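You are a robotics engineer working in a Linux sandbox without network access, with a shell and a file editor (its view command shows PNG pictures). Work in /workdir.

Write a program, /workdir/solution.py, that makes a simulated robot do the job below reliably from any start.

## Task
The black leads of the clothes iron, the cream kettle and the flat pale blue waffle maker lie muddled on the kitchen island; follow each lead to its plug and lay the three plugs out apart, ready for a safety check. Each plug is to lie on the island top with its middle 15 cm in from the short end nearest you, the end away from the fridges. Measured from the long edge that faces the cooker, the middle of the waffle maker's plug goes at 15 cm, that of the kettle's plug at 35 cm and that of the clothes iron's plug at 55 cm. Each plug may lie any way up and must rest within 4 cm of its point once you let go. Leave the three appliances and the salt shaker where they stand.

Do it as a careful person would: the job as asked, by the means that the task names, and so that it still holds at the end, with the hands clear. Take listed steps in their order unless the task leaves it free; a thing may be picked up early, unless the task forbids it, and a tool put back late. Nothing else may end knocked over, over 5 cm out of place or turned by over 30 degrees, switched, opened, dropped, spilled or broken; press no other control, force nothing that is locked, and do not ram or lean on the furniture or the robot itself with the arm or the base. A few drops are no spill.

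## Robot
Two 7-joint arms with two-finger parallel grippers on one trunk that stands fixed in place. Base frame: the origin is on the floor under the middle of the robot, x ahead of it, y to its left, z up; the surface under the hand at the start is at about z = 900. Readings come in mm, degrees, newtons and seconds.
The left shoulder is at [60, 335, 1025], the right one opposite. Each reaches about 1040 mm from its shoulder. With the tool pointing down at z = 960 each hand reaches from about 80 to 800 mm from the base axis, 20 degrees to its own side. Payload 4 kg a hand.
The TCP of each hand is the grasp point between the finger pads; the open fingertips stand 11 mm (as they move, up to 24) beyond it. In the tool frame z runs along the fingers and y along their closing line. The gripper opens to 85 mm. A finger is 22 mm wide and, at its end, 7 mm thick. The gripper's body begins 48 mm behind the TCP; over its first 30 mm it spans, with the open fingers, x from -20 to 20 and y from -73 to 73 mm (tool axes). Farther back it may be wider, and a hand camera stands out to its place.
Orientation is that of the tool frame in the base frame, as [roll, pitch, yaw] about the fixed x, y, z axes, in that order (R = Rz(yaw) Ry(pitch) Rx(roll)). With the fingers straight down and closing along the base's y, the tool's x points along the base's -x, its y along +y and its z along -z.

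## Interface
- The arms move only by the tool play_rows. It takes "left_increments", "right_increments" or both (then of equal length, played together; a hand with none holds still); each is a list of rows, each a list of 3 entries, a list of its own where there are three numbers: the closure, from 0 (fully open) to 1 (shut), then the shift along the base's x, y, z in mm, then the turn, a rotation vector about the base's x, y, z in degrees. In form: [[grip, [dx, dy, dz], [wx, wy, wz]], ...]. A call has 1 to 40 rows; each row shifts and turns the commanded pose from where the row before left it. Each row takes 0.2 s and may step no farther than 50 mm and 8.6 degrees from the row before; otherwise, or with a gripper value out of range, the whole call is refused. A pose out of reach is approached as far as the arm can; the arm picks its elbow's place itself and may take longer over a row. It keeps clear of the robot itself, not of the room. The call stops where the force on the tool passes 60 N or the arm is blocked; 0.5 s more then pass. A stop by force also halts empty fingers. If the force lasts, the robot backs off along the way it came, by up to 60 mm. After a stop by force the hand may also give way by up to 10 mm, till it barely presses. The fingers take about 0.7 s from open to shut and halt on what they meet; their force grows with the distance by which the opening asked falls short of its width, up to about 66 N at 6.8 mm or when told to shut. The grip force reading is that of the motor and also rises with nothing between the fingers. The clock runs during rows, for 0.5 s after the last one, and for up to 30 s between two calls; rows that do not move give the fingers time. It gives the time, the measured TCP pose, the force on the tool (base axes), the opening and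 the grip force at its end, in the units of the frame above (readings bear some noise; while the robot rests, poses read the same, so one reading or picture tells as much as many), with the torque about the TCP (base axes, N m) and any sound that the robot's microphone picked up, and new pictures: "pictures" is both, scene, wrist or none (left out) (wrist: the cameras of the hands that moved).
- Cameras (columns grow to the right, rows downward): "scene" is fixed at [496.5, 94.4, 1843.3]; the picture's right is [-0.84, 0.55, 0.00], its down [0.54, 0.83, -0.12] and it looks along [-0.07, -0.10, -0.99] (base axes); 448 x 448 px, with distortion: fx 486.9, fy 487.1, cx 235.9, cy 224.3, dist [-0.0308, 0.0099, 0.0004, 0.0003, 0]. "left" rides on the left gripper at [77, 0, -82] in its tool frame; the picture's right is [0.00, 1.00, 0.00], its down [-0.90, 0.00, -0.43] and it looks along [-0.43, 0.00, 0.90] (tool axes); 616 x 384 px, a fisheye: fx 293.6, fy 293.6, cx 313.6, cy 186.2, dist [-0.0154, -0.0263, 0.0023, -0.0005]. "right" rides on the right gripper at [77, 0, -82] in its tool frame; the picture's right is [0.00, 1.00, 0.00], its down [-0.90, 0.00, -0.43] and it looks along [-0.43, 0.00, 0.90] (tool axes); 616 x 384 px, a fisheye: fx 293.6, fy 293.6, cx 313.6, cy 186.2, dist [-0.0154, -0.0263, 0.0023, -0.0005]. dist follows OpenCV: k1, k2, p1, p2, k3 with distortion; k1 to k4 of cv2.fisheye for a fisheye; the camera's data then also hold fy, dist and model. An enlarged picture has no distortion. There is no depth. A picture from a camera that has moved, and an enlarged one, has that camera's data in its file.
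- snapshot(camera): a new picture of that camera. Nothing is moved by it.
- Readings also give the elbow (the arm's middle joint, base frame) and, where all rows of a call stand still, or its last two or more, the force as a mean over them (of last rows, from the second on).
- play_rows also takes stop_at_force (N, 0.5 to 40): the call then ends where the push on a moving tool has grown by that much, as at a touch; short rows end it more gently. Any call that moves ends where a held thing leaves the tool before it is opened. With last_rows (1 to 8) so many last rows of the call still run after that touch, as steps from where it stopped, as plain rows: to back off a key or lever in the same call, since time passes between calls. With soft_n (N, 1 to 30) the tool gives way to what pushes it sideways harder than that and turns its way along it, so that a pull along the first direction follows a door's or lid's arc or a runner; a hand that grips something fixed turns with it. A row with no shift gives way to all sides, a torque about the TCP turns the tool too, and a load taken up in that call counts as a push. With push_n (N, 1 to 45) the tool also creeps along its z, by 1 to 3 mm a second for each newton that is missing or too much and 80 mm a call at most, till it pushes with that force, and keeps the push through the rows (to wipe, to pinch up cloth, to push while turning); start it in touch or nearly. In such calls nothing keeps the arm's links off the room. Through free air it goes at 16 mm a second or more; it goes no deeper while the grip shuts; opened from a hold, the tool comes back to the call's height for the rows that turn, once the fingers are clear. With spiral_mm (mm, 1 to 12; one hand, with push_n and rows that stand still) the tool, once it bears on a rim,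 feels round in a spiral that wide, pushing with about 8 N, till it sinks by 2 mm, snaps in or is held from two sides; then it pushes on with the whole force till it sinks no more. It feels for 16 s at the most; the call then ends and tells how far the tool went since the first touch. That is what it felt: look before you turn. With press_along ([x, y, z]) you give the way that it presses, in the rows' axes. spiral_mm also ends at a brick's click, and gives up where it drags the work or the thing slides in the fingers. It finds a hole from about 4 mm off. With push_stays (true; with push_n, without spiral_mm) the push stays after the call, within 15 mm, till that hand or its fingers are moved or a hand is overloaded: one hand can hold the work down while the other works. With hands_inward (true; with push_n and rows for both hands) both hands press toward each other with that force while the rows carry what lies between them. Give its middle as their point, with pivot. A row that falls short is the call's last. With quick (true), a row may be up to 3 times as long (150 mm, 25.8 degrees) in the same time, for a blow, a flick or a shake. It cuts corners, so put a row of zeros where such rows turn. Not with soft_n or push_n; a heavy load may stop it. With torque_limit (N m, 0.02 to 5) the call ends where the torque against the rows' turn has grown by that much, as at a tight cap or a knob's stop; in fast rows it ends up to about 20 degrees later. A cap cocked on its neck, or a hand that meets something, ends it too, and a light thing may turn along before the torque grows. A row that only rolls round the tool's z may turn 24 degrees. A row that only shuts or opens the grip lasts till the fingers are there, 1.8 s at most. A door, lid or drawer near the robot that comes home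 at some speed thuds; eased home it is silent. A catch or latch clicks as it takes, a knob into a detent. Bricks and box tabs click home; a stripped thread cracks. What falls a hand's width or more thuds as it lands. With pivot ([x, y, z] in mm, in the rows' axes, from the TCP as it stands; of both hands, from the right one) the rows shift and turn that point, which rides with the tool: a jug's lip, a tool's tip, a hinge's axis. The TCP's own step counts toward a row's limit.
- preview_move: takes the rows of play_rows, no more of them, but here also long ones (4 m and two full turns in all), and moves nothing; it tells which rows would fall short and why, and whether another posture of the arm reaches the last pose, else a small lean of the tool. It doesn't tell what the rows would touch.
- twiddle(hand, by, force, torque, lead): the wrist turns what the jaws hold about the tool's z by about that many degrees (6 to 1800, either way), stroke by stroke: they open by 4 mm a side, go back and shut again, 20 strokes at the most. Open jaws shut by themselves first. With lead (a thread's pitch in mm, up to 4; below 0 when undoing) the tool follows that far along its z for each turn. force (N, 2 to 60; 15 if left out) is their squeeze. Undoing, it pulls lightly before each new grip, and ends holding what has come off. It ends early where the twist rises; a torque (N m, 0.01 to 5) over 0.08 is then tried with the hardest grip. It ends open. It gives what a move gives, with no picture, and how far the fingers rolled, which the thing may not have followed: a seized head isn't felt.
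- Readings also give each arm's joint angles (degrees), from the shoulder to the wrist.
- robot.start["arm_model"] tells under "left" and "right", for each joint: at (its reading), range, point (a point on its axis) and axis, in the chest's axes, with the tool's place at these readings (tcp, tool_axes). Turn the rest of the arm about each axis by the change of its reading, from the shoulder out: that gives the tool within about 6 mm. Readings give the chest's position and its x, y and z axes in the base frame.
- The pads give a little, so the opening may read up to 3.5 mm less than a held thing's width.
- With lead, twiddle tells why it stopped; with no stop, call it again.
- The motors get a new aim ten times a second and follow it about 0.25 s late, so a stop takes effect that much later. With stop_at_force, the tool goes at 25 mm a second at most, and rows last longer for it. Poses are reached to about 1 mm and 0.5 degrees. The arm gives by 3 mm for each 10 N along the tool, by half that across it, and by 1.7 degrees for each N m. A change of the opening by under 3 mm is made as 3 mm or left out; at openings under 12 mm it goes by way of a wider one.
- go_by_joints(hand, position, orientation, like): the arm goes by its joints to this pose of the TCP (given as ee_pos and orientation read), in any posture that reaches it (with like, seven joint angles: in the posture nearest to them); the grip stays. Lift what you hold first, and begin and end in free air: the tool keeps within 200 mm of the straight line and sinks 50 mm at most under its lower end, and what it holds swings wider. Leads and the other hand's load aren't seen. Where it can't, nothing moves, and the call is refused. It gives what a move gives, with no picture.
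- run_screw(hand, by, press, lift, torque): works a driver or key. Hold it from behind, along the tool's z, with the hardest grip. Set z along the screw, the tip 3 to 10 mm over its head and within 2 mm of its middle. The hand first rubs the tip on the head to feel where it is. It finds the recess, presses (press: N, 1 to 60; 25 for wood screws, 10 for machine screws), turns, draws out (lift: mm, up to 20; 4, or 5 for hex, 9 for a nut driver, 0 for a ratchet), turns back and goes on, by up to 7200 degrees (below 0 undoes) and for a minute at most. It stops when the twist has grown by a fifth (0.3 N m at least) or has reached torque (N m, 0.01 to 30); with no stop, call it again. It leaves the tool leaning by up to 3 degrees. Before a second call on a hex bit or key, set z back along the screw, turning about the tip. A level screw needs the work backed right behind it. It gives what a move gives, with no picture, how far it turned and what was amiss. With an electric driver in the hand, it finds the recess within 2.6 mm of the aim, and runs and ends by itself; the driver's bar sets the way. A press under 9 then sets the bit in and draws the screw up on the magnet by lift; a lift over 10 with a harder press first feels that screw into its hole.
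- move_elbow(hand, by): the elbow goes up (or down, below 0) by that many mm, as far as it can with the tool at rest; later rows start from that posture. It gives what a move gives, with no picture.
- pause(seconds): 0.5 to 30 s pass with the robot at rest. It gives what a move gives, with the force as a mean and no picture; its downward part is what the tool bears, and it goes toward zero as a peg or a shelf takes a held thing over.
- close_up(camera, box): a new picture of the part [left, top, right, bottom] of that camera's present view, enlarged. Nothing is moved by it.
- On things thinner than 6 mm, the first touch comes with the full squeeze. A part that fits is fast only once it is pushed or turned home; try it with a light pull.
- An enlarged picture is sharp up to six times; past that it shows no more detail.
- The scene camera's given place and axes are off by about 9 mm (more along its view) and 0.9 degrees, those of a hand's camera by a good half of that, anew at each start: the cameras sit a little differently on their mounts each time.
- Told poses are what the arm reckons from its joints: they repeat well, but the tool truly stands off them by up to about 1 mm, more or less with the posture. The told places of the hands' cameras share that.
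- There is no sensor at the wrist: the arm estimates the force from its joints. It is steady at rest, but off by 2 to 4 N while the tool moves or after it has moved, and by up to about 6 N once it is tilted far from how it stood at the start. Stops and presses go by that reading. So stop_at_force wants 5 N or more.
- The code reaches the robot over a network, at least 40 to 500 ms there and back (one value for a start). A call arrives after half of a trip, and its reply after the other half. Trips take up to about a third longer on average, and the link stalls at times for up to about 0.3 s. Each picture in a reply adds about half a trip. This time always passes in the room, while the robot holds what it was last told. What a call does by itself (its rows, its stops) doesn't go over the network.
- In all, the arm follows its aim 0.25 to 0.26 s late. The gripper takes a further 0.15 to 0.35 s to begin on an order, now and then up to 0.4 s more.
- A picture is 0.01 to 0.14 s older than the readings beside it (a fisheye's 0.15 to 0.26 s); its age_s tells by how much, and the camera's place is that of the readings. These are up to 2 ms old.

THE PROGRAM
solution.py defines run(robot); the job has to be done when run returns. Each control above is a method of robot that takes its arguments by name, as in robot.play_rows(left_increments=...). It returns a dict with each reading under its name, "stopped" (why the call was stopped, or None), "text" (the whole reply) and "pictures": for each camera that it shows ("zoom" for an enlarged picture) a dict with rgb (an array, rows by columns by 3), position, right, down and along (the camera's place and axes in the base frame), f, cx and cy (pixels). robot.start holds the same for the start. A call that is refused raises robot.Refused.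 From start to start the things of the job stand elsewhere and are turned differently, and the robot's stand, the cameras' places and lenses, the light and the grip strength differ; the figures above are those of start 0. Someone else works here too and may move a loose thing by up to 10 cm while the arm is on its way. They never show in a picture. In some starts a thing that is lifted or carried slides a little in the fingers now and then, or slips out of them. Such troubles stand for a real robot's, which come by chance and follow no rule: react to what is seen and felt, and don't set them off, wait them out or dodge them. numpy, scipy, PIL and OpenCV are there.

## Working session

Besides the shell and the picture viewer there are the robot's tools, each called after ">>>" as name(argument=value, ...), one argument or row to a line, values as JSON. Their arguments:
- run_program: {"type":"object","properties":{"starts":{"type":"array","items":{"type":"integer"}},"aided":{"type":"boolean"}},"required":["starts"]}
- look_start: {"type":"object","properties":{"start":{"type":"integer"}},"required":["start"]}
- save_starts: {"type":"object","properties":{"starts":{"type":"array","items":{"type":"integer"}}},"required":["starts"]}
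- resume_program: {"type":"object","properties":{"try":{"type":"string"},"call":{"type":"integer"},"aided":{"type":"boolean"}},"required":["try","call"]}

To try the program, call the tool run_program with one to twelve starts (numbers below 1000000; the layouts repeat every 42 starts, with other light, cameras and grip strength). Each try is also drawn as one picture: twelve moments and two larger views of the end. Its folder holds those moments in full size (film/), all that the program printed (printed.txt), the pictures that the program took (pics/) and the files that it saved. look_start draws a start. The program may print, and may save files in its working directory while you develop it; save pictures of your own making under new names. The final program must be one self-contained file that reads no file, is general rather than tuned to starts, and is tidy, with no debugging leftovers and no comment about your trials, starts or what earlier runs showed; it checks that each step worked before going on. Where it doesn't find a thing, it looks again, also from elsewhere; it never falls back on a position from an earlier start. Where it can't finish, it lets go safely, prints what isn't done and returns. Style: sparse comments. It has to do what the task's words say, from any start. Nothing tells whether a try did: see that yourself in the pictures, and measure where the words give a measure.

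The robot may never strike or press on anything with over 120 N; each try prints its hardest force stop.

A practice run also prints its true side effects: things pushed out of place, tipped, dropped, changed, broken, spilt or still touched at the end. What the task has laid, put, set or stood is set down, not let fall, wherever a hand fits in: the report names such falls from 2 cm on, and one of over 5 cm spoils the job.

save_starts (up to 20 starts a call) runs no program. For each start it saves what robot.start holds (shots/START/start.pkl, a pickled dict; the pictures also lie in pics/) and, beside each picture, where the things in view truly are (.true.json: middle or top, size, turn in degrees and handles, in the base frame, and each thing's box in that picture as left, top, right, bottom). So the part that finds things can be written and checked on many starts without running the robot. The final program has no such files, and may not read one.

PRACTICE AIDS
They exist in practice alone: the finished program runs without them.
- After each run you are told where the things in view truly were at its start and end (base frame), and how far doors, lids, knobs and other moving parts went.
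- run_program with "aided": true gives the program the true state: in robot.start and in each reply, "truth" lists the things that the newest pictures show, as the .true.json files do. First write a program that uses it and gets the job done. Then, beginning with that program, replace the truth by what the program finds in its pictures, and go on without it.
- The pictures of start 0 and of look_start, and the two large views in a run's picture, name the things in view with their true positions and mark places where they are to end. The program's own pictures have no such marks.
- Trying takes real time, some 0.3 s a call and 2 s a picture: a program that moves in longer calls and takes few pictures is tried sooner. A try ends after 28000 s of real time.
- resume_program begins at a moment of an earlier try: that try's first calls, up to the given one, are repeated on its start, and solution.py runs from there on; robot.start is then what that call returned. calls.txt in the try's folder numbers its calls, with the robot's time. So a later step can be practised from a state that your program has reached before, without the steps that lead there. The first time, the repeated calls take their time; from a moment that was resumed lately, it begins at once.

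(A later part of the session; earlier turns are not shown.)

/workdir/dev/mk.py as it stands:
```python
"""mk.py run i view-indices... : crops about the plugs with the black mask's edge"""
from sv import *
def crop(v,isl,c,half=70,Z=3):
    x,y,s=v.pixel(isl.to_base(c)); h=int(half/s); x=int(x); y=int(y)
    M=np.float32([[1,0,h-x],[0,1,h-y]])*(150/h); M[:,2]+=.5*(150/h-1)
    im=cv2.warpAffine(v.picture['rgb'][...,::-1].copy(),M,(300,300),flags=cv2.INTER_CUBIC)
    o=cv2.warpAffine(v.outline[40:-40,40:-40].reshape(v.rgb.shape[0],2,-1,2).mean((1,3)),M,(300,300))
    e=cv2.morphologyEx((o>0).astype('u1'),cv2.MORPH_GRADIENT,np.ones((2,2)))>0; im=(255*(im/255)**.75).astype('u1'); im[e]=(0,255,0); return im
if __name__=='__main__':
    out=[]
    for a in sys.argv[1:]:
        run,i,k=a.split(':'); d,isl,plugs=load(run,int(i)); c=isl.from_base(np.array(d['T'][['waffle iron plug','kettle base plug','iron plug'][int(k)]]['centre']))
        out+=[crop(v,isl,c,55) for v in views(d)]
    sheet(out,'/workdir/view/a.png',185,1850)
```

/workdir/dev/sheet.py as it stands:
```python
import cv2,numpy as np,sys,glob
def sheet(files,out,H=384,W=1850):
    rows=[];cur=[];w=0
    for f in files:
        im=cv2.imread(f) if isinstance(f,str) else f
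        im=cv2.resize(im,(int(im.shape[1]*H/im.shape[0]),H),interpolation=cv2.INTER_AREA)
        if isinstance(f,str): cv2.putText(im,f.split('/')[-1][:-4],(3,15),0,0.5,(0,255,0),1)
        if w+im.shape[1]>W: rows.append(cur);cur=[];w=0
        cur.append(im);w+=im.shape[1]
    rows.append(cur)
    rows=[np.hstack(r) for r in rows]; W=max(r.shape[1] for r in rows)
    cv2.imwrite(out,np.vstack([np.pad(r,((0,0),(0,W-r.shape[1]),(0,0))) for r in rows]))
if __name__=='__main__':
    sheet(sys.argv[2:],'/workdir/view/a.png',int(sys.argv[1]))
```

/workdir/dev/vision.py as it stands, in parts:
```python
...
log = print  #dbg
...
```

>>> run_program(
  starts=[5,6,13,14,15,16,17,18],
  aided=true,
)

```text
start 5: the program ran to its end; ended at 401 s after 128 calls; force stops 0; side effects: none; picture: runs/011_start5/film.png
truly, at the start (base frame, mm): waffle iron plug middle [642.0, -139.0, 921.0], turned 62.0 degrees; island top top [958.0, -258.0, 900.0], turned -45.0 degrees; kettle base plug middle [625.0, -29.0, 921.0], turned -75.0 degrees; iron plug middle [718.0, 58.0, 921.0], turned -105.0 degrees; kettle base cord middle [627.0, -79.0, 911.0]
truly, at the end (base frame, mm): waffle iron plug middle [474.0, -76.0, 919.0], turned -143.0 degrees; island top top [958.0, -258.0, 900.0], turned -45.0 degrees; kettle base plug middle [626.0, 73.0, 921.0], turned -75.0 degrees; iron plug middle [764.0, 223.0, 921.0], turned -102.0 degrees; waffle iron lid middle [699.0, -331.0, 955.0], turned to -0.0 degrees (shut 0.0, open 100.0); waffle iron middle [705.0, -338.0, 931.0], turned 45.0 degrees
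truly, parts that move: waffle iron lid turns from 0 (shut) to 100 (open) degrees: -0 at the start, -0 to -0 on the way, -0 at the end; kettle lid turns from 0 (shut) to 82 (open) degrees: -0 at the start, -0 to -0 on the way, -0 at the end; waffle iron dial turns from 0 (shut) to 200 (open) degrees: 0 at the start, 0 to 0 on the way, 0 at the end; kettle switch turns from 0 (shut) to 14 (open) degrees: 0 at the start, 0 to 0 on the way, 0 at the end; right stool seat slides from 0 (shut) to 140 (open) mm: 135 at the start, 135 to 135 on the way, 135 at the end; iron heat dial turns from 0 (shut) to 270 (open) degrees: 0 at the start, 0 to 0 on the way, 0 at the end
The three plugs lie at their points.
[15. 11.  5.] surveys 6 {'MOVE': 5, 'unwind': 2} {} t400 real 963

start 6: the program ran to its end; ended at 401 s after 127 calls; force stops 0; side effects: none; picture: runs/011_start6/film.png
truly, at the start (base frame, mm): waffle iron plug middle [554.0, -110.0, 921.0], turned -170.0 degrees; island top top [887.0, -329.0, 900.0], turned -45.0 degrees; kettle base plug middle [727.0, -11.0, 921.0], turned 147.0 degrees; iron plug middle [740.0, 76.0, 921.0], turned 133.0 degrees; waffle iron cord middle [614.0, -96.0, 916.0]; kettle lid middle [730.0, -188.0, 1115.0], turned to -0.0 degrees (shut 0.0, open 82.0); waffle iron lid middle [628.0, -402.0, 955.0], turned to -0.0 degrees (shut 0.0, open 100.0); kettle base cord middle [673.0, -12.0, 920.0]; kettle middle [751.0, -169.0, 1014.0], turned 45.0 degrees; kettle base middle [728.0, -191.0, 911.0], turned 45.0 degrees; waffle iron middle [635.0, -408.0, 931.0], turned 45.0 degrees; kettle switch middle [836.0, -220.0, 938.0], turned to 0.0 degrees (shut 0.0, open 14.0)
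truly, at the end (base frame, mm): waffle iron plug middle [386.0, -133.0, 921.0], turned 174.0 degrees; island top top [887.0, -329.0, 900.0], turned -45.0 degrees; kettle base plug middle [540.0, 16.0, 918.0], turned -110.0 degrees; iron plug middle [690.0, 161.0, 921.0], turned 131.0 degrees; waffle iron lid middle [628.0, -402.0, 955.0], turned to -0.0 degrees (shut 0.0, open 100.0); waffle iron middle [635.0, -408.0, 931.0], turned 45.0 degrees; waffle iron dial middle [758.0, -461.0, 931.0], turned to 0.0 degrees (shut 0.0, open 200.0)
truly, parts that move: kettle lid turns from 0 (shut) to 82 (open) degrees: -0 at the start, -0 to -0 on the way, -0 at the end; waffle iron lid turns from 0 (shut) to 100 (open) degrees: -0 at the start, -0 to -0 on the way, -0 at the end; kettle switch turns from 0 (shut) to 14 (open) degrees: 0 at the start, 0 to 0 on the way, 0 at the end; waffle iron dial turns from 0 (shut) to 200 (open) degrees: 0 at the start, 0 to 0 on the way, 0 at the end; iron heat dial turns from 0 (shut) to 270 (open) degrees: 0 at the start, 0 to 0 on the way, 0 at the end; right stool seat slides from 0 (shut) to 140 (open) mm: 135 at the start, 135 to 135 on the way, 135 at the end
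The three plugs lie at their points.
[20.  9. 10.] surveys 7 {'MISSING': 3, 'MOVE': 4, 'unwind': 2} {} t401 real 880

start 13: the program ran to its end; ended at 275 s after 81 calls; force stops 0; side effects: none; picture: runs/011_start13/film.png
truly, at the start (base frame, mm): waffle iron plug middle [504.0, -66.0, 921.0], turned 110.0 degrees; island top top [923.0, -293.0, 900.0], turned -45.0 degrees; kettle base plug middle [587.0, -6.0, 921.0], turned -10.0 degrees; iron plug middle [694.0, 52.0, 921.0], turned -178.0 degrees; kettle base cord middle [618.0, -115.0, 919.0]; waffle iron cord middle [642.0, -73.0, 921.0]; kettle lid middle [766.0, -153.0, 1115.0], turned to -0.0 degrees (shut 0.0, open 82.0)
truly, at the end (base frame, mm): waffle iron plug middle [448.0, -93.0, 921.0], turned 121.0 degrees; island top top [923.0, -293.0, 900.0], turned -45.0 degrees; kettle base plug middle [581.0, 30.0, 921.0], turned -7.0 degrees; iron plug middle [723.0, 185.0, 921.0], turned -174.0 degrees; waffle iron lid middle [664.0, -367.0, 955.0], turned to -0.0 degrees (shut 0.0, open 100.0); waffle iron middle [670.0, -373.0, 931.0], turned 45.0 degrees; waffle iron dial middle [793.0, -425.0, 931.0], turned to 0.0 degrees (shut 0.0, open 200.0)
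truly, parts that move: kettle lid turns from 0 (shut) to 82 (open) degrees: -0 at the start, -0 to -0 on the way, -0 at the end; waffle iron lid turns from 0 (shut) to 100 (open) degrees: -0 at the start, -0 to -0 on the way, -0 at the end; waffle iron dial turns from 0 (shut) to 200 (open) degrees: 0 at the start, 0 to 0 on the way, 0 at the end; kettle switch turns from 0 (shut) to 14 (open) degrees: 0 at the start, 0 to 0 on the way, 0 at the end; right stool seat slides from 0 (shut) to 140 (open) mm: 135 at the start, 135 to 135 on the way, 135 at the end; iron heat dial turns from 0 (shut) to 270 (open) degrees: 0 at the start, 0 to 0 on the way, 0 at the end
The three plugs lie at their points.
[ 7. 16.  2.] surveys 4 {'MOVE': 3, 'unwind': 1} {} t274 real 583

start 14: the program ran to its end; ended at 370 s after 105 calls; force stops 0; side effects: none; picture: runs/011_start14/film.png
truly, at the start (base frame, mm): waffle iron plug middle [649.0, -59.0, 921.0], turned 164.0 degrees; island top top [958.0, -258.0, 900.0], turned -45.0 degrees; kettle base plug middle [736.0, 28.0, 921.0], turned -28.0 degrees; iron plug middle [733.0, 127.0, 921.0], turned 171.0 degrees; kettle base cord middle [667.0, -52.0, 916.0]; waffle iron cord middle [723.0, -45.0, 932.0]; kettle lid middle [801.0, -117.0, 1115.0], turned to -0.0 degrees (shut 0.0, open 82.0); waffle iron lid middle [699.0, -331.0, 955.0], turned to -0.0 degrees (shut 0.0, open 100.0); kettle middle [821.0, -98.0, 1014.0], turned 45.0 degrees; waffle iron middle [705.0, -338.0, 931.0], turned 45.0 degrees; kettle base middle [799.0, -120.0, 911.0], turned 45.0 degrees
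truly, at the end (base frame, mm): waffle iron plug middle [477.0, -64.0, 921.0], turned 158.0 degrees; island top top [958.0, -258.0, 900.0], turned -45.0 degrees; kettle base plug middle [638.0, 81.0, 921.0], turned -6.0 degrees; iron plug middle [766.0, 225.0, 921.0], turned -171.0 degrees; waffle iron lid middle [699.0, -331.0, 955.0], turned to -0.0 degrees (shut 0.0, open 100.0); waffle iron middle [705.0, -338.0, 931.0], turned 45.0 degrees
truly, parts that move: kettle lid turns from 0 (shut) to 82 (open) degrees: -0 at the start, -0 to -0 on the way, -0 at the end; waffle iron lid turns from 0 (shut) to 100 (open) degrees: -0 at the start, -0 to -0 on the way, -0 at the end; waffle iron dial turns from 0 (shut) to 200 (open) degrees: 0 at the start, 0 to 0 on the way, 0 at the end; kettle switch turns from 0 (shut) to 14 (open) degrees: 0 at the start, 0 to 0 on the way, 0 at the end; right stool seat slides from 0 (shut) to 140 (open) mm: 135 at the start, 135 to 135 on the way, 135 at the end; iron heat dial turns from 0 (shut) to 270 (open) degrees: 0 at the start, 0 to 0 on the way, 0 at the end
The three plugs lie at their points.
[ 3. 20.  7.] surveys 5 {'unwind': 2, 'MOVE': 4} {} t370 real 790

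start 15: the program ran to its end; ended at 617 s after 182 calls; force stops 0; side effects: none; picture: runs/011_start15/film.png
truly, at the start (base frame, mm): waffle iron plug middle [642.0, -144.0, 921.0], turned 14.0 degrees; island top top [993.0, -293.0, 900.0], turned -45.0 degrees; kettle base plug middle [755.0, 31.0, 921.0], turned -49.0 degrees; iron plug middle [798.0, 95.0, 921.0], turned -143.0 degrees; waffle iron cord middle [636.0, -198.0, 926.0]; kettle base cord middle [689.0, -66.0, 916.0]
truly, at the end (base frame, mm): waffle iron plug middle [534.0, -96.0, 920.0], turned -142.0 degrees; kettle base plug middle [666.0, 55.0, 921.0], turned -20.0 degrees; iron plug middle [793.0, 187.0, 921.0], turned -141.0 degrees; waffle iron lid middle [734.0, -367.0, 955.0], turned to -0.0 degrees (shut 0.0, open 100.0); waffle iron middle [741.0, -373.0, 931.0], turned 45.0 degrees
truly, parts that move: waffle iron lid turns from 0 (shut) to 100 (open) degrees: -0 at the start, -0 to -0 on the way, -0 at the end; kettle lid turns from 0 (shut) to 82 (open) degrees: -0 at the start, -0 to -0 on the way, -0 at the end; kettle switch turns from 0 (shut) to 14 (open) degrees: 0 at the start, 0 to 0 on the way, 0 at the end; right stool seat slides from 0 (shut) to 140 (open) mm: 135 at the start, 135 to 135 on the way, 135 at the end; iron heat dial turns from 0 (shut) to 270 (open) degrees: 0 at the start, 0 to 0 on the way, 0 at the end
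Not done (too many tries): the plug of the waffle maker.
[23. 16.  1.] surveys 13 {'unwind': 4, 'MISSING': 10, 'MOVE': 3} {} t616 real 1190

start 16: the program ran to its end; ended at 451 s after 148 calls; force stops 0; side effects: none; picture: runs/011_start16/film.png
truly, at the start (base frame, mm): waffle iron plug middle [532.0, -32.0, 921.0], turned -94.0 degrees; island top top [923.0, -293.0, 900.0], turned -45.0 degrees; kettle base plug middle [677.0, -60.0, 921.0], turned -139.0 degrees; iron plug middle [730.0, 117.0, 921.0], turned -60.0 degrees; waffle iron cord middle [507.0, -142.0, 912.0]; kettle base cord middle [620.0, -32.0, 918.0]; kettle lid middle [766.0, -153.0, 1115.0], turned to -0.0 degrees (shut 0.0, open 82.0); waffle iron lid middle [664.0, -367.0, 955.0], turned to -0.0 degrees (shut 0.0, open 100.0); waffle iron middle [670.0, -373.0, 931.0], turned 45.0 degrees; kettle middle [786.0, -133.0, 1014.0], turned 45.0 degrees; kettle base middle [764.0, -156.0, 911.0], turned 45.0 degrees; iron cord middle [756.0, -20.0, 897.0]
truly, at the end (base frame, mm): waffle iron plug middle [436.0, -101.0, 921.0], turned -61.0 degrees; island top top [923.0, -293.0, 900.0], turned -45.0 degrees; kettle base plug middle [590.0, 39.0, 921.0], turned -72.0 degrees; iron plug middle [716.0, 190.0, 923.0], turned -67.0 degrees; waffle iron lid middle [664.0, -367.0, 955.0], turned to -0.0 degrees (shut 0.0, open 100.0); waffle iron middle [670.0, -373.0, 931.0], turned 45.0 degrees; waffle iron cord middle [484.0, -208.0, 912.0]; waffle iron dial middle [793.0, -425.0, 931.0], turned to 0.0 degrees (shut 0.0, open 200.0)
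truly, parts that move: kettle lid turns from 0 (shut) to 82 (open) degrees: -0 at the start, -0 to -0 on the way, -0 at the end; waffle iron lid turns from 0 (shut) to 100 (open) degrees: -0 at the start, -0 to -0 on the way, -0 at the end; waffle iron dial turns from 0 (shut) to 200 (open) degrees: 0 at the start, 0 to 0 on the way, 0 at the end; kettle switch turns from 0 (shut) to 14 (open) degrees: 0 at the start, 0 to 0 on the way, 0 at the end; right stool seat slides from 0 (shut) to 140 (open) mm: 135 at the start, 135 to 135 on the way, 135 at the end; iron heat dial turns from 0 (shut) to 270 (open) degrees: 0 at the start, 0 to 0 on the way, 0 at the end
The three plugs lie at their points.
[ 8. 10.  9.] surveys 7 {'unwind': 2, 'FAILED': 2, 'MOVE': 6} {'kettle base': 3, 'kettle switch': 2} t451 real 1025

start 17: the program ran to its end; ended at 531 s after 164 calls; force stops 0; side effects: none; picture: runs/011_start17/film.png
truly, at the start (base frame, mm): waffle iron plug middle [476.0, -60.0, 921.0], turned -23.0 degrees; island top top [887.0, -329.0, 900.0], turned -45.0 degrees; kettle base plug middle [658.0, -77.0, 921.0], turned 173.0 degrees; iron plug middle [706.0, 96.0, 921.0], turned -105.0 degrees; waffle iron cord middle [479.0, -223.0, 912.0]; kettle base cord middle [639.0, -62.0, 951.0]; kettle lid middle [730.0, -188.0, 1115.0], turned to -0.0 degrees (shut 0.0, open 82.0); waffle iron lid middle [628.0, -402.0, 955.0], turned to -0.0 degrees (shut 0.0, open 100.0); kettle middle [751.0, -169.0, 1014.0], turned 45.0 degrees; waffle iron middle [635.0, -408.0, 931.0], turned 45.0 degrees; kettle base middle [728.0, -191.0, 911.0], turned 45.0 degrees; iron cord middle [746.0, 26.0, 851.0]
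truly, at the end (base frame, mm): waffle iron plug middle [406.0, -124.0, 921.0], turned -5.0 degrees; island top top [887.0, -329.0, 900.0], turned -45.0 degrees; kettle base plug middle [569.0, -41.0, 919.0], turned -137.0 degrees; iron plug middle [683.0, 150.0, 921.0], turned -106.0 degrees; waffle iron lid middle [628.0, -402.0, 955.0], turned to -0.0 degrees (shut 0.0, open 100.0); waffle iron middle [635.0, -408.0, 931.0], turned 45.0 degrees; waffle iron cord middle [473.0, -269.0, 912.0]; waffle iron dial middle [758.0, -461.0, 931.0], turned to 0.0 degrees (shut 0.0, open 200.0)
truly, parts that move: kettle lid turns from 0 (shut) to 82 (open) degrees: -0 at the start, -0 to -0 on the way, -0 at the end; waffle iron lid turns from 0 (shut) to 100 (open) degrees: -0 at the start, -0 to -0 on the way, -0 at the end; waffle iron dial turns from 0 (shut) to 200 (open) degrees: 0 at the start, 0 to 0 on the way, 0 at the end; kettle switch turns from 0 (shut) to 14 (open) degrees: 0 at the start, 0 to 0 on the way, 0 at the end; iron heat dial turns from 0 (shut) to 270 (open) degrees: 0 at the start, 0 to 0 on the way, 0 at the end; right stool seat slides from 0 (shut) to 140 (open) mm: 135 at the start, 135 to 135 on the way, 135 at the end
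Not done (too many tries): the plug of the kettle.
[ 8. 55.  5.] surveys 8 {'FAILED': 4, 'left the tool': 1, 'unwind': 3, 'MOVE': 7} {} t530 real 1180

start 18: the program ran to its end; ended at 552 s after 166 calls; force stops 0; side effects: none; picture: runs/011_start18/film.png
truly, at the start (base frame, mm): waffle iron plug middle [563.0, -21.0, 921.0], turned 31.0 degrees; island top top [923.0, -293.0, 900.0], turned -45.0 degrees; kettle base plug middle [636.0, 79.0, 921.0], turned 35.0 degrees; iron plug middle [780.0, 93.0, 921.0], turned 21.0 degrees; kettle base cord middle [635.0, -48.0, 913.0]; waffle iron cord middle [669.0, -98.0, 951.0]; kettle lid middle [766.0, -153.0, 1115.0], turned to -0.0 degrees (shut 0.0, open 82.0)
truly, at the end (base frame, mm): waffle iron plug middle [452.0, -116.0, 921.0], turned 64.0 degrees; island top top [923.0, -293.0, 900.0], turned -45.0 degrees; kettle base plug middle [582.0, 50.0, 920.0], turned -4.0 degrees; iron plug middle [773.0, 109.0, 920.0], turned 5.0 degrees; waffle iron lid middle [664.0, -367.0, 955.0], turned to -0.0 degrees (shut 0.0, open 100.0); waffle iron middle [670.0, -373.0, 931.0], turned 45.0 degrees; waffle iron dial middle [793.0, -425.0, 931.0], turned to 0.0 degrees (shut 0.0, open 200.0)
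truly, parts that move: kettle lid turns from 0 (shut) to 82 (open) degrees: -0 at the start, -0 to -0 on the way, -0 at the end; waffle iron lid turns from 0 (shut) to 100 (open) degrees: -0 at the start, -0 to -0 on the way, -0 at the end; waffle iron dial turns from 0 (shut) to 200 (open) degrees: 0 at the start, 0 to 0 on the way, 0 at the end; kettle switch turns from 0 (shut) to 14 (open) degrees: 0 at the start, 0 to 0 on the way, 0 at the end; right stool seat slides from 0 (shut) to 140 (open) mm: 135 at the start, 135 to 135 on the way, 135 at the end; iron heat dial turns from 0 (shut) to 270 (open) degrees: 0 at the start, 0 to 0 on the way, 0 at the end
Not done (too many tries): the plug of the clothes iron.
[23.  4. 92.] surveys 8 {'FAILED': 1, 'unwind': 1, 'MOVE': 7} {} t551 real 1228
```

```bash
cd /workdir/dev; export OMP_NUM_THREADS=1 OPENBLAS_NUM_THREADS=1; cat > lg.sh <<'E'
#!/bin/bash
for r in "$@"; do echo "== $r"; grep -v "  fit\|unwind\|in place\|  truth\|bearings\|island\|   down\|wound" /workdir/runs/$r/log.txt | grep -v "stopped in row.*F \[" | sed 's/  */ /g; s/( /(/g' | cut -c1-175; done
E
chmod +x lg.sh; python sv.py 011_start15 0 1 2 3 011_start17 0 2 4 7 011_start18 0 2 4 7 011_start5 0 011_start6 0 1 011_start16 0; ./lg.sh 011_start17 011_start18
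```

```text
== 011_start17
SURVEY 0 margin 169 | [152. 253.] m43 L435 e1 y0 t5/0 | [292. 369.] m4 L320 e0 y0 t7/7 | [203. 525.] m4 L200 e0 y0 t3/5 strays 114
MOVE I home score 110 effort [ 5. 24. 2.] way [202. 525. 150. 550.]
 cost 3 left [704. 98. 940. 165. -5. -9.] [684. 153. 940. 165. -5. -9.] width 36 38.5
 grip 36.0 w(149, 250, 21) y 112 t 0 k(289, 367, 21) y -52 t 7 i(201, 523, 22) y 29 t 5 [101. 141. 58.] t80 
 over w(149, 250, 21) y 112 t 0 k(289, 367, 21) y -52 t 7 i(146, 546, 56) y 29 t 5 [101. 141. 5.] t85 
 set z941 w(149, 250, 21) y 112 t 0 k(289, 367, 21) y -52 t 7 i(147, 547, 22) y 29 t 5 [101. 141. 3.] t88 
 free w(149, 250, 21) y 112 t 0 k(289, 367, 21) y -52 t 7 i(147, 545, 21) y 29 t 9 [101. 141. 5.] t94 
SURVEY 1 margin 176 | [153. 253.] m49 L430 e2 y-1 t6/0 | [291. 369.] m3 L320 e0 y1 t5/7 | [149. 548.] m7 L140 e0 y0 t9/9 strays 205
MOVE W home score 100 effort [ 5. 24. 0.] way [152. 252. 150. 150.]
 cost 5 left [476. -61. 939. 246. -3. -6.] [ 402. -132. 939. 246. -3. -6.] width 36 38.5
 grip 38.0 w(149, 250, 22) y 111 t 0 k(289, 367, 21) y -52 t 7 i(147, 545, 21) y 29 t 9 [101. 141. 5.] t151 
 over w(149, 153, 33) y 111 t 2 k(289, 367, 21) y -52 t 7 i(147, 545, 21) y 29 t 9 [ 3. 141. 5.] t158 
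 set z962 w(149, 153, 22) y 111 t 2 k(289, 367, 21) y -52 t 7 i(147, 545, 21) y 29 t 9 [ 3. 141. 5.] t159 
 free w(144, 155, 21) y 130 t 2 k(289, 367, 21) y -52 t 7 i(147, 545, 21) y 29 t 9 [ 8. 141. 5.] t165 
SURVEY 2 margin 184 | [148. 157.] m38 L430 e2 y0 t4/2 | [291. 367.] m2 L320 e1 y-3 t17/7 | [149. 547.] m7 L140 e0 y0 t9/9 strays 185
MOVE K home score 39 effort [ 0. 25. 1.] way [291. 370. 150. 350.]
 cost 38 right [663. -46. 943. -98. 10. -1.] [513. 8. 943. 7. -1. 10.] width 11 13.5
 grip 0.0 w(144, 155, 21) y 130 t 2 k(279, 348, 20) y -58 t 29 i(147, 545, 21) y 29 t 9 [ 8. 129. 5.] t228 
 free w(144, 155, 21) y 130 t 2 k(276, 339, 19) y -47 t 28 i(147, 545, 21) y 29 t 9 [ 8. 127. 5.] t235 
 FAILED take
SURVEY 3 margin 180 | [148. 157.] m18 L435 e2 y1 t5/2 | [279. 341.] m4 L320 e1 y0 t29/28 | [148. 548.] m8 L140 e1 y0 t8/9 strays 201
MOVE K home score 73 effort [ 4. 20. 0.] way [276. 345. 150. 350.]
 cost 28 left [629. -81. 938. 89. -10. -8.] [540. 5. 938. 209. 12. -5.] width 36 40.785714285714285
 grip 36.0 w(144, 155, 21) y 130 t 2 k(278, 340, 20) y -46 t 31 i(147, 545, 21) y 29 t 9 [ 8. 129. 5.] t289 
 over w(144, 155, 21) y 130 t 2 k(189, 344, 51) y 38 t 26 i(147, 545, 21) y 29 t 9 [ 8. 40. 5.] t297 
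 set z940 w(144, 155, 21) y 130 t 2 k(220, 346, 21) y 38 t 26 i(147, 545, 21) y 29 t 9 [ 8. 71. 5.] t301 
 free w(144, 155, 21) y 130 t 2 k(243, 358, 19) y -14 t 28 i(147, 545, 21) y 29 t 9 [ 8. 94. 5.] t307 
 FAILED carry
SURVEY 4 margin 197 | [153. 161.] m48 L430 e8 y5 t46/2 | [247. 360.] m5 L320 e1 y0 t29/28 | [149. 548.] m8 L140 e0 y0 t9/9 strays 179
MOVE K home score 38 effort [17. 24. 0.] way [242. 361. 150. 350.]
 cost 41 left [619. -44. 936. 299. -26. 5.] [541. 17. 936. 314. -26. -2.] width 36 43.07142857142857
 grip 41.6 w(144, 155, 21) y 130 t 2 k(244, 358, 19) y -12 t 28 i(147, 545, 21) y 29 t 9 [ 8. 95. 5.] t361 
 over w(144, 155, 21) y 130 t 2 k(149, 346, 52) y 2 t 29 i(147, 545, 21) y 29 t 9 [8. 3. 5.] t367 
 set z938 w(144, 155, 21) y 130 t 2 k(149, 346, 20) y 2 t 29 i(147, 545, 21) y 29 t 9 [8. 3. 5.] t370 
 free w(144, 155, 21) y 130 t 2 k(193, 333, 19) y -5 t 29 i(147, 545, 21) y 29 t 9 [ 8. 47. 5.] t376 
SURVEY 5 margin 186 | [148. 156.] m20 L430 e2 y1 t4/2 | [196. 336.] m4 L320 e1 y0 t27/29 | [149. 548.] m7 L140 e0 y0 t8/9 strays 188
MOVE K home score 76 effort [ 4. 25. 0.] way [192. 336. 150. 350.]
 cost 28 right [559. -21. 933. -52. -20. -7.] [531. 4. 933. 23. 1. -21.] width 36 40.785714285714285
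 grip 39.6 w(144, 155, 21) y 130 t 2 k(195, 334, 20) y -2 t 29 i(147, 545, 21) y 29 t 9 [ 8. 49. 5.] t431 
 stopped stopped in row 8 (right hand): the held thing left the tool [[-1.6, 1.5, -2.8]]
 over w(144, 155, 21) y 130 t 2 k(202, 328, 19) y -8 t 28 i(147, 545, 21) y 29 t 9 [ 8. 57. 5.] t433 
 free w(144, 155, 21) y 130 t 2 k(202, 328, 19) y -8 t 28 i(147, 545, 21) y 29 t 9 [ 8. 57. 5.] t439 
 FAILED carry
SURVEY 6 margin 191 | [147. 157.] m28 L435 e2 y1 t3/2 | [205. 330.] m4 L325 e0 y-1 t29/28 | [148. 548.] m6 L140 e1 y0 t8/9 strays 119
MOVE K home score 88 effort [ 4. 36. 0.] way [200. 331. 150. 350.]
 cost 41 right [550. -16. 930. -54. 0. 0.] [511. 6. 930. 6. 0. 0.] width 11 13.5
 free w(144, 155, 21) y 130 t 2 k(201, 329, 19) y -2 t 28 i(147, 545, 21) y 29 t 9 [ 8. 55. 5.] t500 
 FAILED take
SURVEY 7 margin 175 | [148. 157.] m14 L430 e2 y0 t4/2 | [204. 332.] m4 L320 e1 y0 t28/28 | [148. 548.] m8 L140 e1 y0 t8/9 strays 145
FINAL w(144, 155, 21) y 130 t 2 k(201, 329, 19) y -2 t 28 i(147, 545, 21) y 29 t 9 [ 8. 55. 5.] t530 
== 011_start18
SURVEY 0 margin 24 | [183. 289.] m2 L425 e0 y1 t4/3 | [164. 412.] m2 L330 e0 y1 t3/2 | [256. 523.] m1 L705 e1 y0 t3/1 strays 248
MOVE W home score 131 effort [0. 0. 5.] way [183. 289. 150. 150.]
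 cost 2 right [564. -22. 940. -57. -1. 2.] [ 442. -98. 940. -102. 1. 2.] width 36 38.5
 grip 36.0 w(183, 288, 22) y 168 t 3 k(164, 411, 21) y 170 t 2 i(255, 522, 21) y 156 t 1 [143. 63. 109.] t75 
 over w(150, 150, 57) y 123 t 3 k(164, 411, 21) y 170 t 2 i(255, 522, 21) y 156 t 1 [ 1. 63. 109.] t83 
 set z940 w(150, 150, 22) y 123 t 3 k(164, 411, 21) y 170 t 2 i(255, 522, 21) y 156 t 1 [ 1. 63. 109.] t86 
 free w(162, 143, 20) y-178 t 57 k(164, 411, 21) y 171 t 4 i(255, 522, 21) y 156 t 1 [ 14. 64. 109.] t91 
SURVEY 1 margin 108 | [158. 151.] m18 L425 e7 y-3 t64/57 | [164. 412.] m1 L320 e0 y0 t5/4 | [256. 523.] m1 L710 e1 y0 t2/1 strays 309
MOVE K home score 168 effort [22. 0. 5.] way [165. 412. 150. 350.]
 cost 3 left [638. 78. 939. 306. -1. 1.] [583. 43. 939. 231. 1. 1.] width 36 38.5
 grip 36.0 w(162, 143, 20) y-178 t 57 k(164, 411, 22) y 171 t 4 i(255, 522, 21) y 156 t 1 [ 14. 63. 109.] t147 
 over w(161, 143, 21) y 176 t 55 k(149, 350, 56) y 96 t 4 i(248, 526, 20) y 143 t 20 [ 14. 0. 101.] t153 
 set z940 w(163, 144, 20) y 179 t 59 k(149, 350, 22) y 96 t 4 i(248, 525, 20) y 143 t 21 [ 14. 0. 102.] t156 
 free w(176, 172, 20) y-179 t 58 k(139, 363, 21) y 130 t 12 i(246, 527, 20) y 148 t 23 [35. 16. 99.] t162 
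SURVEY 2 margin 47 | [173. 179.] m22 L420 e6 y0 t62/58 | [140. 364.] m6 L325 e1 y0 t12/12 | [246. 528.] m3 L725 e0 y2 t24/23 strays 258
MOVE W home score 124 effort [22. 0. 6.] way [173. 179. 150. 150.]
 cost 25 right [ 509. -105. 942. -24. 0. 0.] [ 430. -127. 942. -114. 0. 0.] width 11 13.5
 grip 3.6 w(176, 170, 21) y-180 t 54 k(139, 363, 21) y 130 t 12 i(246, 527, 20) y 148 t 23 [34. 17. 99.] t219 
 free w(176, 172, 21) y 179 t 53 k(139, 363, 21) y 130 t 12 i(246, 527, 20) y 148 t 23 [35. 17. 99.] t225 
 FAILED take
SURVEY 3 margin 52 | [173. 178.] m19 L425 e6 y-2 t60/53 | [139. 364.] m5 L325 e1 y0 t12/12 | [246. 529.] m4 L720 e0 y2 t24/23 strays 163
MOVE W home score 127 effort [25. 0. 5.] way [173. 178. 150. 150.]
 cost 34 left [ 483. -102. 944. 166. 18. -23.] [429. -98. 943. 46. -26. -12.] width 23 45.5
 grip 24.0 w(178, 169, 23) y 173 t 68 k(138, 364, 21) y 130 t 10 i(246, 527, 20) y 149 t 23 [35. 18. 99.] t280 
 over w(142, 150, 55) y 71 t 64 k(137, 365, 21) y 131 t 11 i(246, 528, 20) y 149 t 22 [ 8. 19. 98.] t291 
 set z943 w(142, 149, 20) y 71 t 64 k(137, 365, 21) y 131 t 13 i(246, 528, 20) y 149 t 22 [ 7. 20. 98.] t294 
 free w(132, 164, 21) y-178 t 43 k(135, 369, 21) y 138 t 13 i(246, 528, 20) y 150 t 22 [23. 24. 98.] t300 
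SURVEY 4 margin 96 | [132. 164.] m14 L425 e1 y2 t46/43 | [135. 369.] m4 L320 e1 y-1 t14/13 | [246. 529.] m3 L710 e1 y0 t24/22 strays 243
MOVE W home score 164 effort [8. 1. 6.] way [138. 168. 164. 139.]
 cost 14 right [445. -67. 939. -41. -16. 14.] [ 453. -114. 939. -86. -2. 21.] width 36 40.785714285714285
 grip 36.0 w(132, 165, 21) y-176 t 39 k(135, 369, 21) y 138 t 13 i(246, 528, 20) y 150 t 22 [23. 24. 98.] t363 
 over w(165, 140, 55) y 139 t 39 k(135, 369, 21) y 138 t 13 i(246, 528, 20) y 150 t 22 [18. 24. 98.] t368 
 set z940 w(164, 140, 21) y 140 t 39 k(135, 369, 21) y 138 t 13 i(246, 528, 20) y 150 t 22 [18. 24. 98.] t371 
 free w(170, 145, 21) y-162 t 42 k(135, 369, 21) y 137 t 13 i(246, 528, 20) y 150 t 22 [21. 24. 98.] t377 
SURVEY 5 margin 102 | [172. 146.] m15 L425 e2 y0 t42/42 | [135. 370.] m3 L325 e1 y-1 t14/13 | [246. 529.] m3 L705 e1 y0 t23/22 strays 247
MOVE K home score 188 effort [8. 0. 5.] way [134. 372. 158. 339.]
 cost 3 left [588. 71. 938. 270. -0. 3.] [583. 32. 938. 240. 1. 2.] width 36 38.5
 grip 36.0 w(170, 145, 21) y-162 t 42 k(134, 370, 21) y 135 t 12 i(246, 528, 20) y 150 t 22 [21. 25. 98.] t431 
 over w(172, 138, 20) y-161 t 31 k(158, 340, 56) y 105 t 13 i(244, 528, 20) y 147 t 23 [25. 13. 97.] t435 
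 set z938 w(171, 141, 21) y-162 t 36 k(158, 340, 21) y 105 t 13 i(243, 527, 20) y 146 t 23 [23. 13. 97.] t438 
 free w(170, 145, 21) y-161 t 42 k(135, 370, 21) y 133 t 13 i(243, 527, 20) y 146 t 23 [21. 25. 97.] t444 
SURVEY 6 margin 85 | [172. 146.] m13 L425 e2 y0 t42/42 | [136. 370.] m4 L325 e1 y-1 t14/13 | [244. 529.] m3 L695 e1 y0 t24/23 strays 237
MOVE K home score 188 effort [8. 0. 6.] way [134. 372. 168. 325.]
 cost 3 left [588. 71. 938. 266. 0. 1.] [580. 16. 938. 236. 1. 1.] width 36 38.5
 grip 36.0 w(170, 145, 21) y-161 t 42 k(136, 370, 21) y 132 t 13 i(243, 527, 20) y 146 t 23 [21. 25. 97.] t508 
 over w(173, 137, 19) y-161 t 30 k(168, 325, 56) y 102 t 12 i(239, 529, 20) y 140 t 23 [26. 31. 92.] t513 
 set z938 w(173, 137, 19) y-161 t 30 k(168, 325, 21) y 102 t 12 i(239, 529, 20) y 140 t 23 [26. 31. 92.] t516 
 free w(171, 143, 21) y-161 t 37 k(146, 352, 20) y 131 t 20 i(239, 529, 20) y 140 t 23 [23. 4. 92.] t521 
SURVEY 7 margin 71 | [173. 144.] m17 L425 e1 y-2 t38/37 | [146. 352.] m9 L325 e1 y-3 t25/20 | [239. 530.] m4 L690 e0 y1 t24/23 strays 266
FINAL w(171, 143, 21) y-161 t 37 k(146, 352, 20) y 131 t 20 i(239, 529, 20) y 140 t 23 [23. 4. 92.] t551 
```

View /workdir/view/a.png

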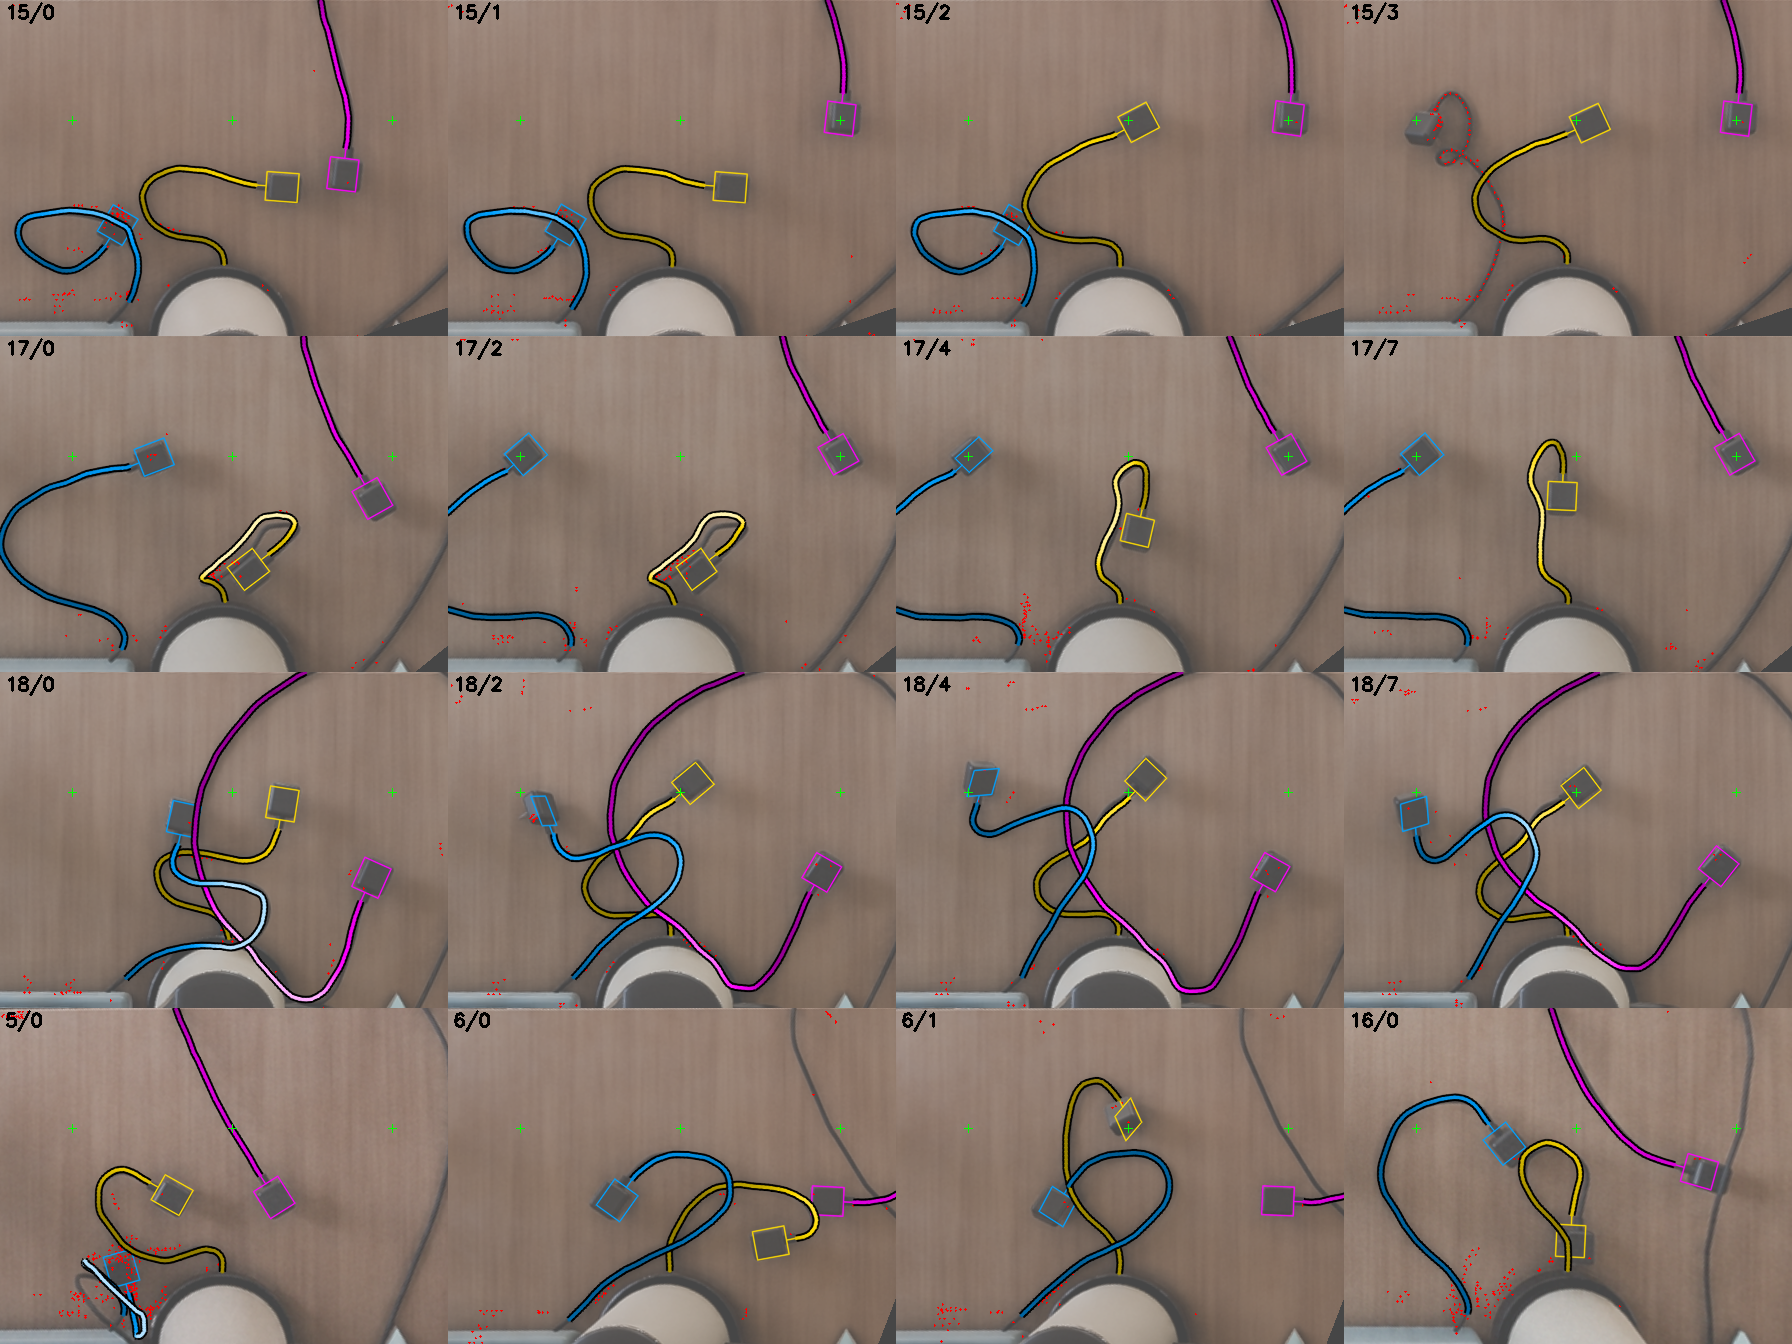

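```bash
cd /workdir/dev; export OMP_NUM_THREADS=1 OPENBLAS_NUM_THREADS=1; grep -h "SURVEY" ../runs/011_start6/log.txt ../runs/011_start15/log.txt | cut -c1-170 | head -14; python mk.py 011_start15:3:0 011_start15:5:0 011_start6:3:1 011_start6:2:1 011_start17:4:0
```

```text
SURVEY 0 margin 21 | [240. 270.] m3 L430 e1 y-1 t7/6 | [293. 463.] m1 L325 e1 y-1 t2/1 | [241. 533.] m1 L165 e2 y0 t7/2  strays 109
SURVEY 1 margin 72 | [251. 258.] m16 L425 e1 y-5 t29/29 | [139. 350.] m186 L325 e2 y24 t50/34 | [240. 535.] m2 L160 e1 y0 t9/7  strays 184
SURVEY 2 margin 28 | [167. 170.] m5 L425 e1 y0 t15/15 | MISSING | [241. 535.] m3 L160 e1 y1 t10/7  strays 233
SURVEY 3 margin 38 | [168. 171.] m7 L420 e1 y-1 t16/15 | MISSING | [241. 535.] m2 L160 e1 y0 t10/7  strays 241
SURVEY 4 margin 91 | [139. 134.] m6 L425 e1 y0 t16/14 | [138. 350.] m179 L320 e3 y21 t49/34 | [240. 535.] m2 L160 e1 y0 t10/7  strays 247
SURVEY 5 margin 50 | [139. 134.] m8 L420 e1 y0 t14/14 | MISSING | [145. 557.] m17 L125 e1 y1 t18/12  strays 305
SURVEY 6 margin 99 | [138. 134.] m6 L430 e1 y0 t9/14 | [137. 349.] m157 L320 e4 y26 t52/34 | [144. 558.] m14 L125 e1 y2 t16/12  strays 141
SURVEY 0 margin 171 | [278. 207.] m6 L415 e1 y0 t17/17 | [233. 412.] m1 L320 e1 y0 t0/0 | [217. 488.] m4 L200 e0 y0 t2/3  strays 244
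SURVEY 1 margin 185 | [279. 207.] m8 L425 e2 y0 t11/17 | [234. 412.] m1 L325 e1 y0 t1/0 | [149. 548.] m6 L130 e1 y-2 t12/8  strays 241
SURVEY 2 margin 178 | [278. 208.] m4 L420 e1 y1 t16/17 | [153. 362.] m3 L325 e1 y0 t4/2 | [149. 548.] m6 L130 e1 y-2 t12/8  strays 219
SURVEY 3 margin 59 | MISSING | [154. 366.] m2 L320 e1 y0 t3/1 | [149. 548.] m5 L130 e1 y-1 t11/8  strays 274
SURVEY 4 margin 47 | MISSING | [154. 366.] m2 L320 e1 y0 t2/1 | [149. 548.] m3 L130 e1 y-1 t10/8  strays 225
SURVEY 5 margin 67 | MISSING | [154. 366.] m3 L325 e1 y-1 t2/1 | [149. 549.] m3 L130 e1 y0 t10/8  strays 254
SURVEY 6 margin 64 | MISSING | [154. 366.] m2 L320 e1 y-1 t1/1 | [149. 549.] m2 L130 e0 y-1 t9/8  strays 195
```

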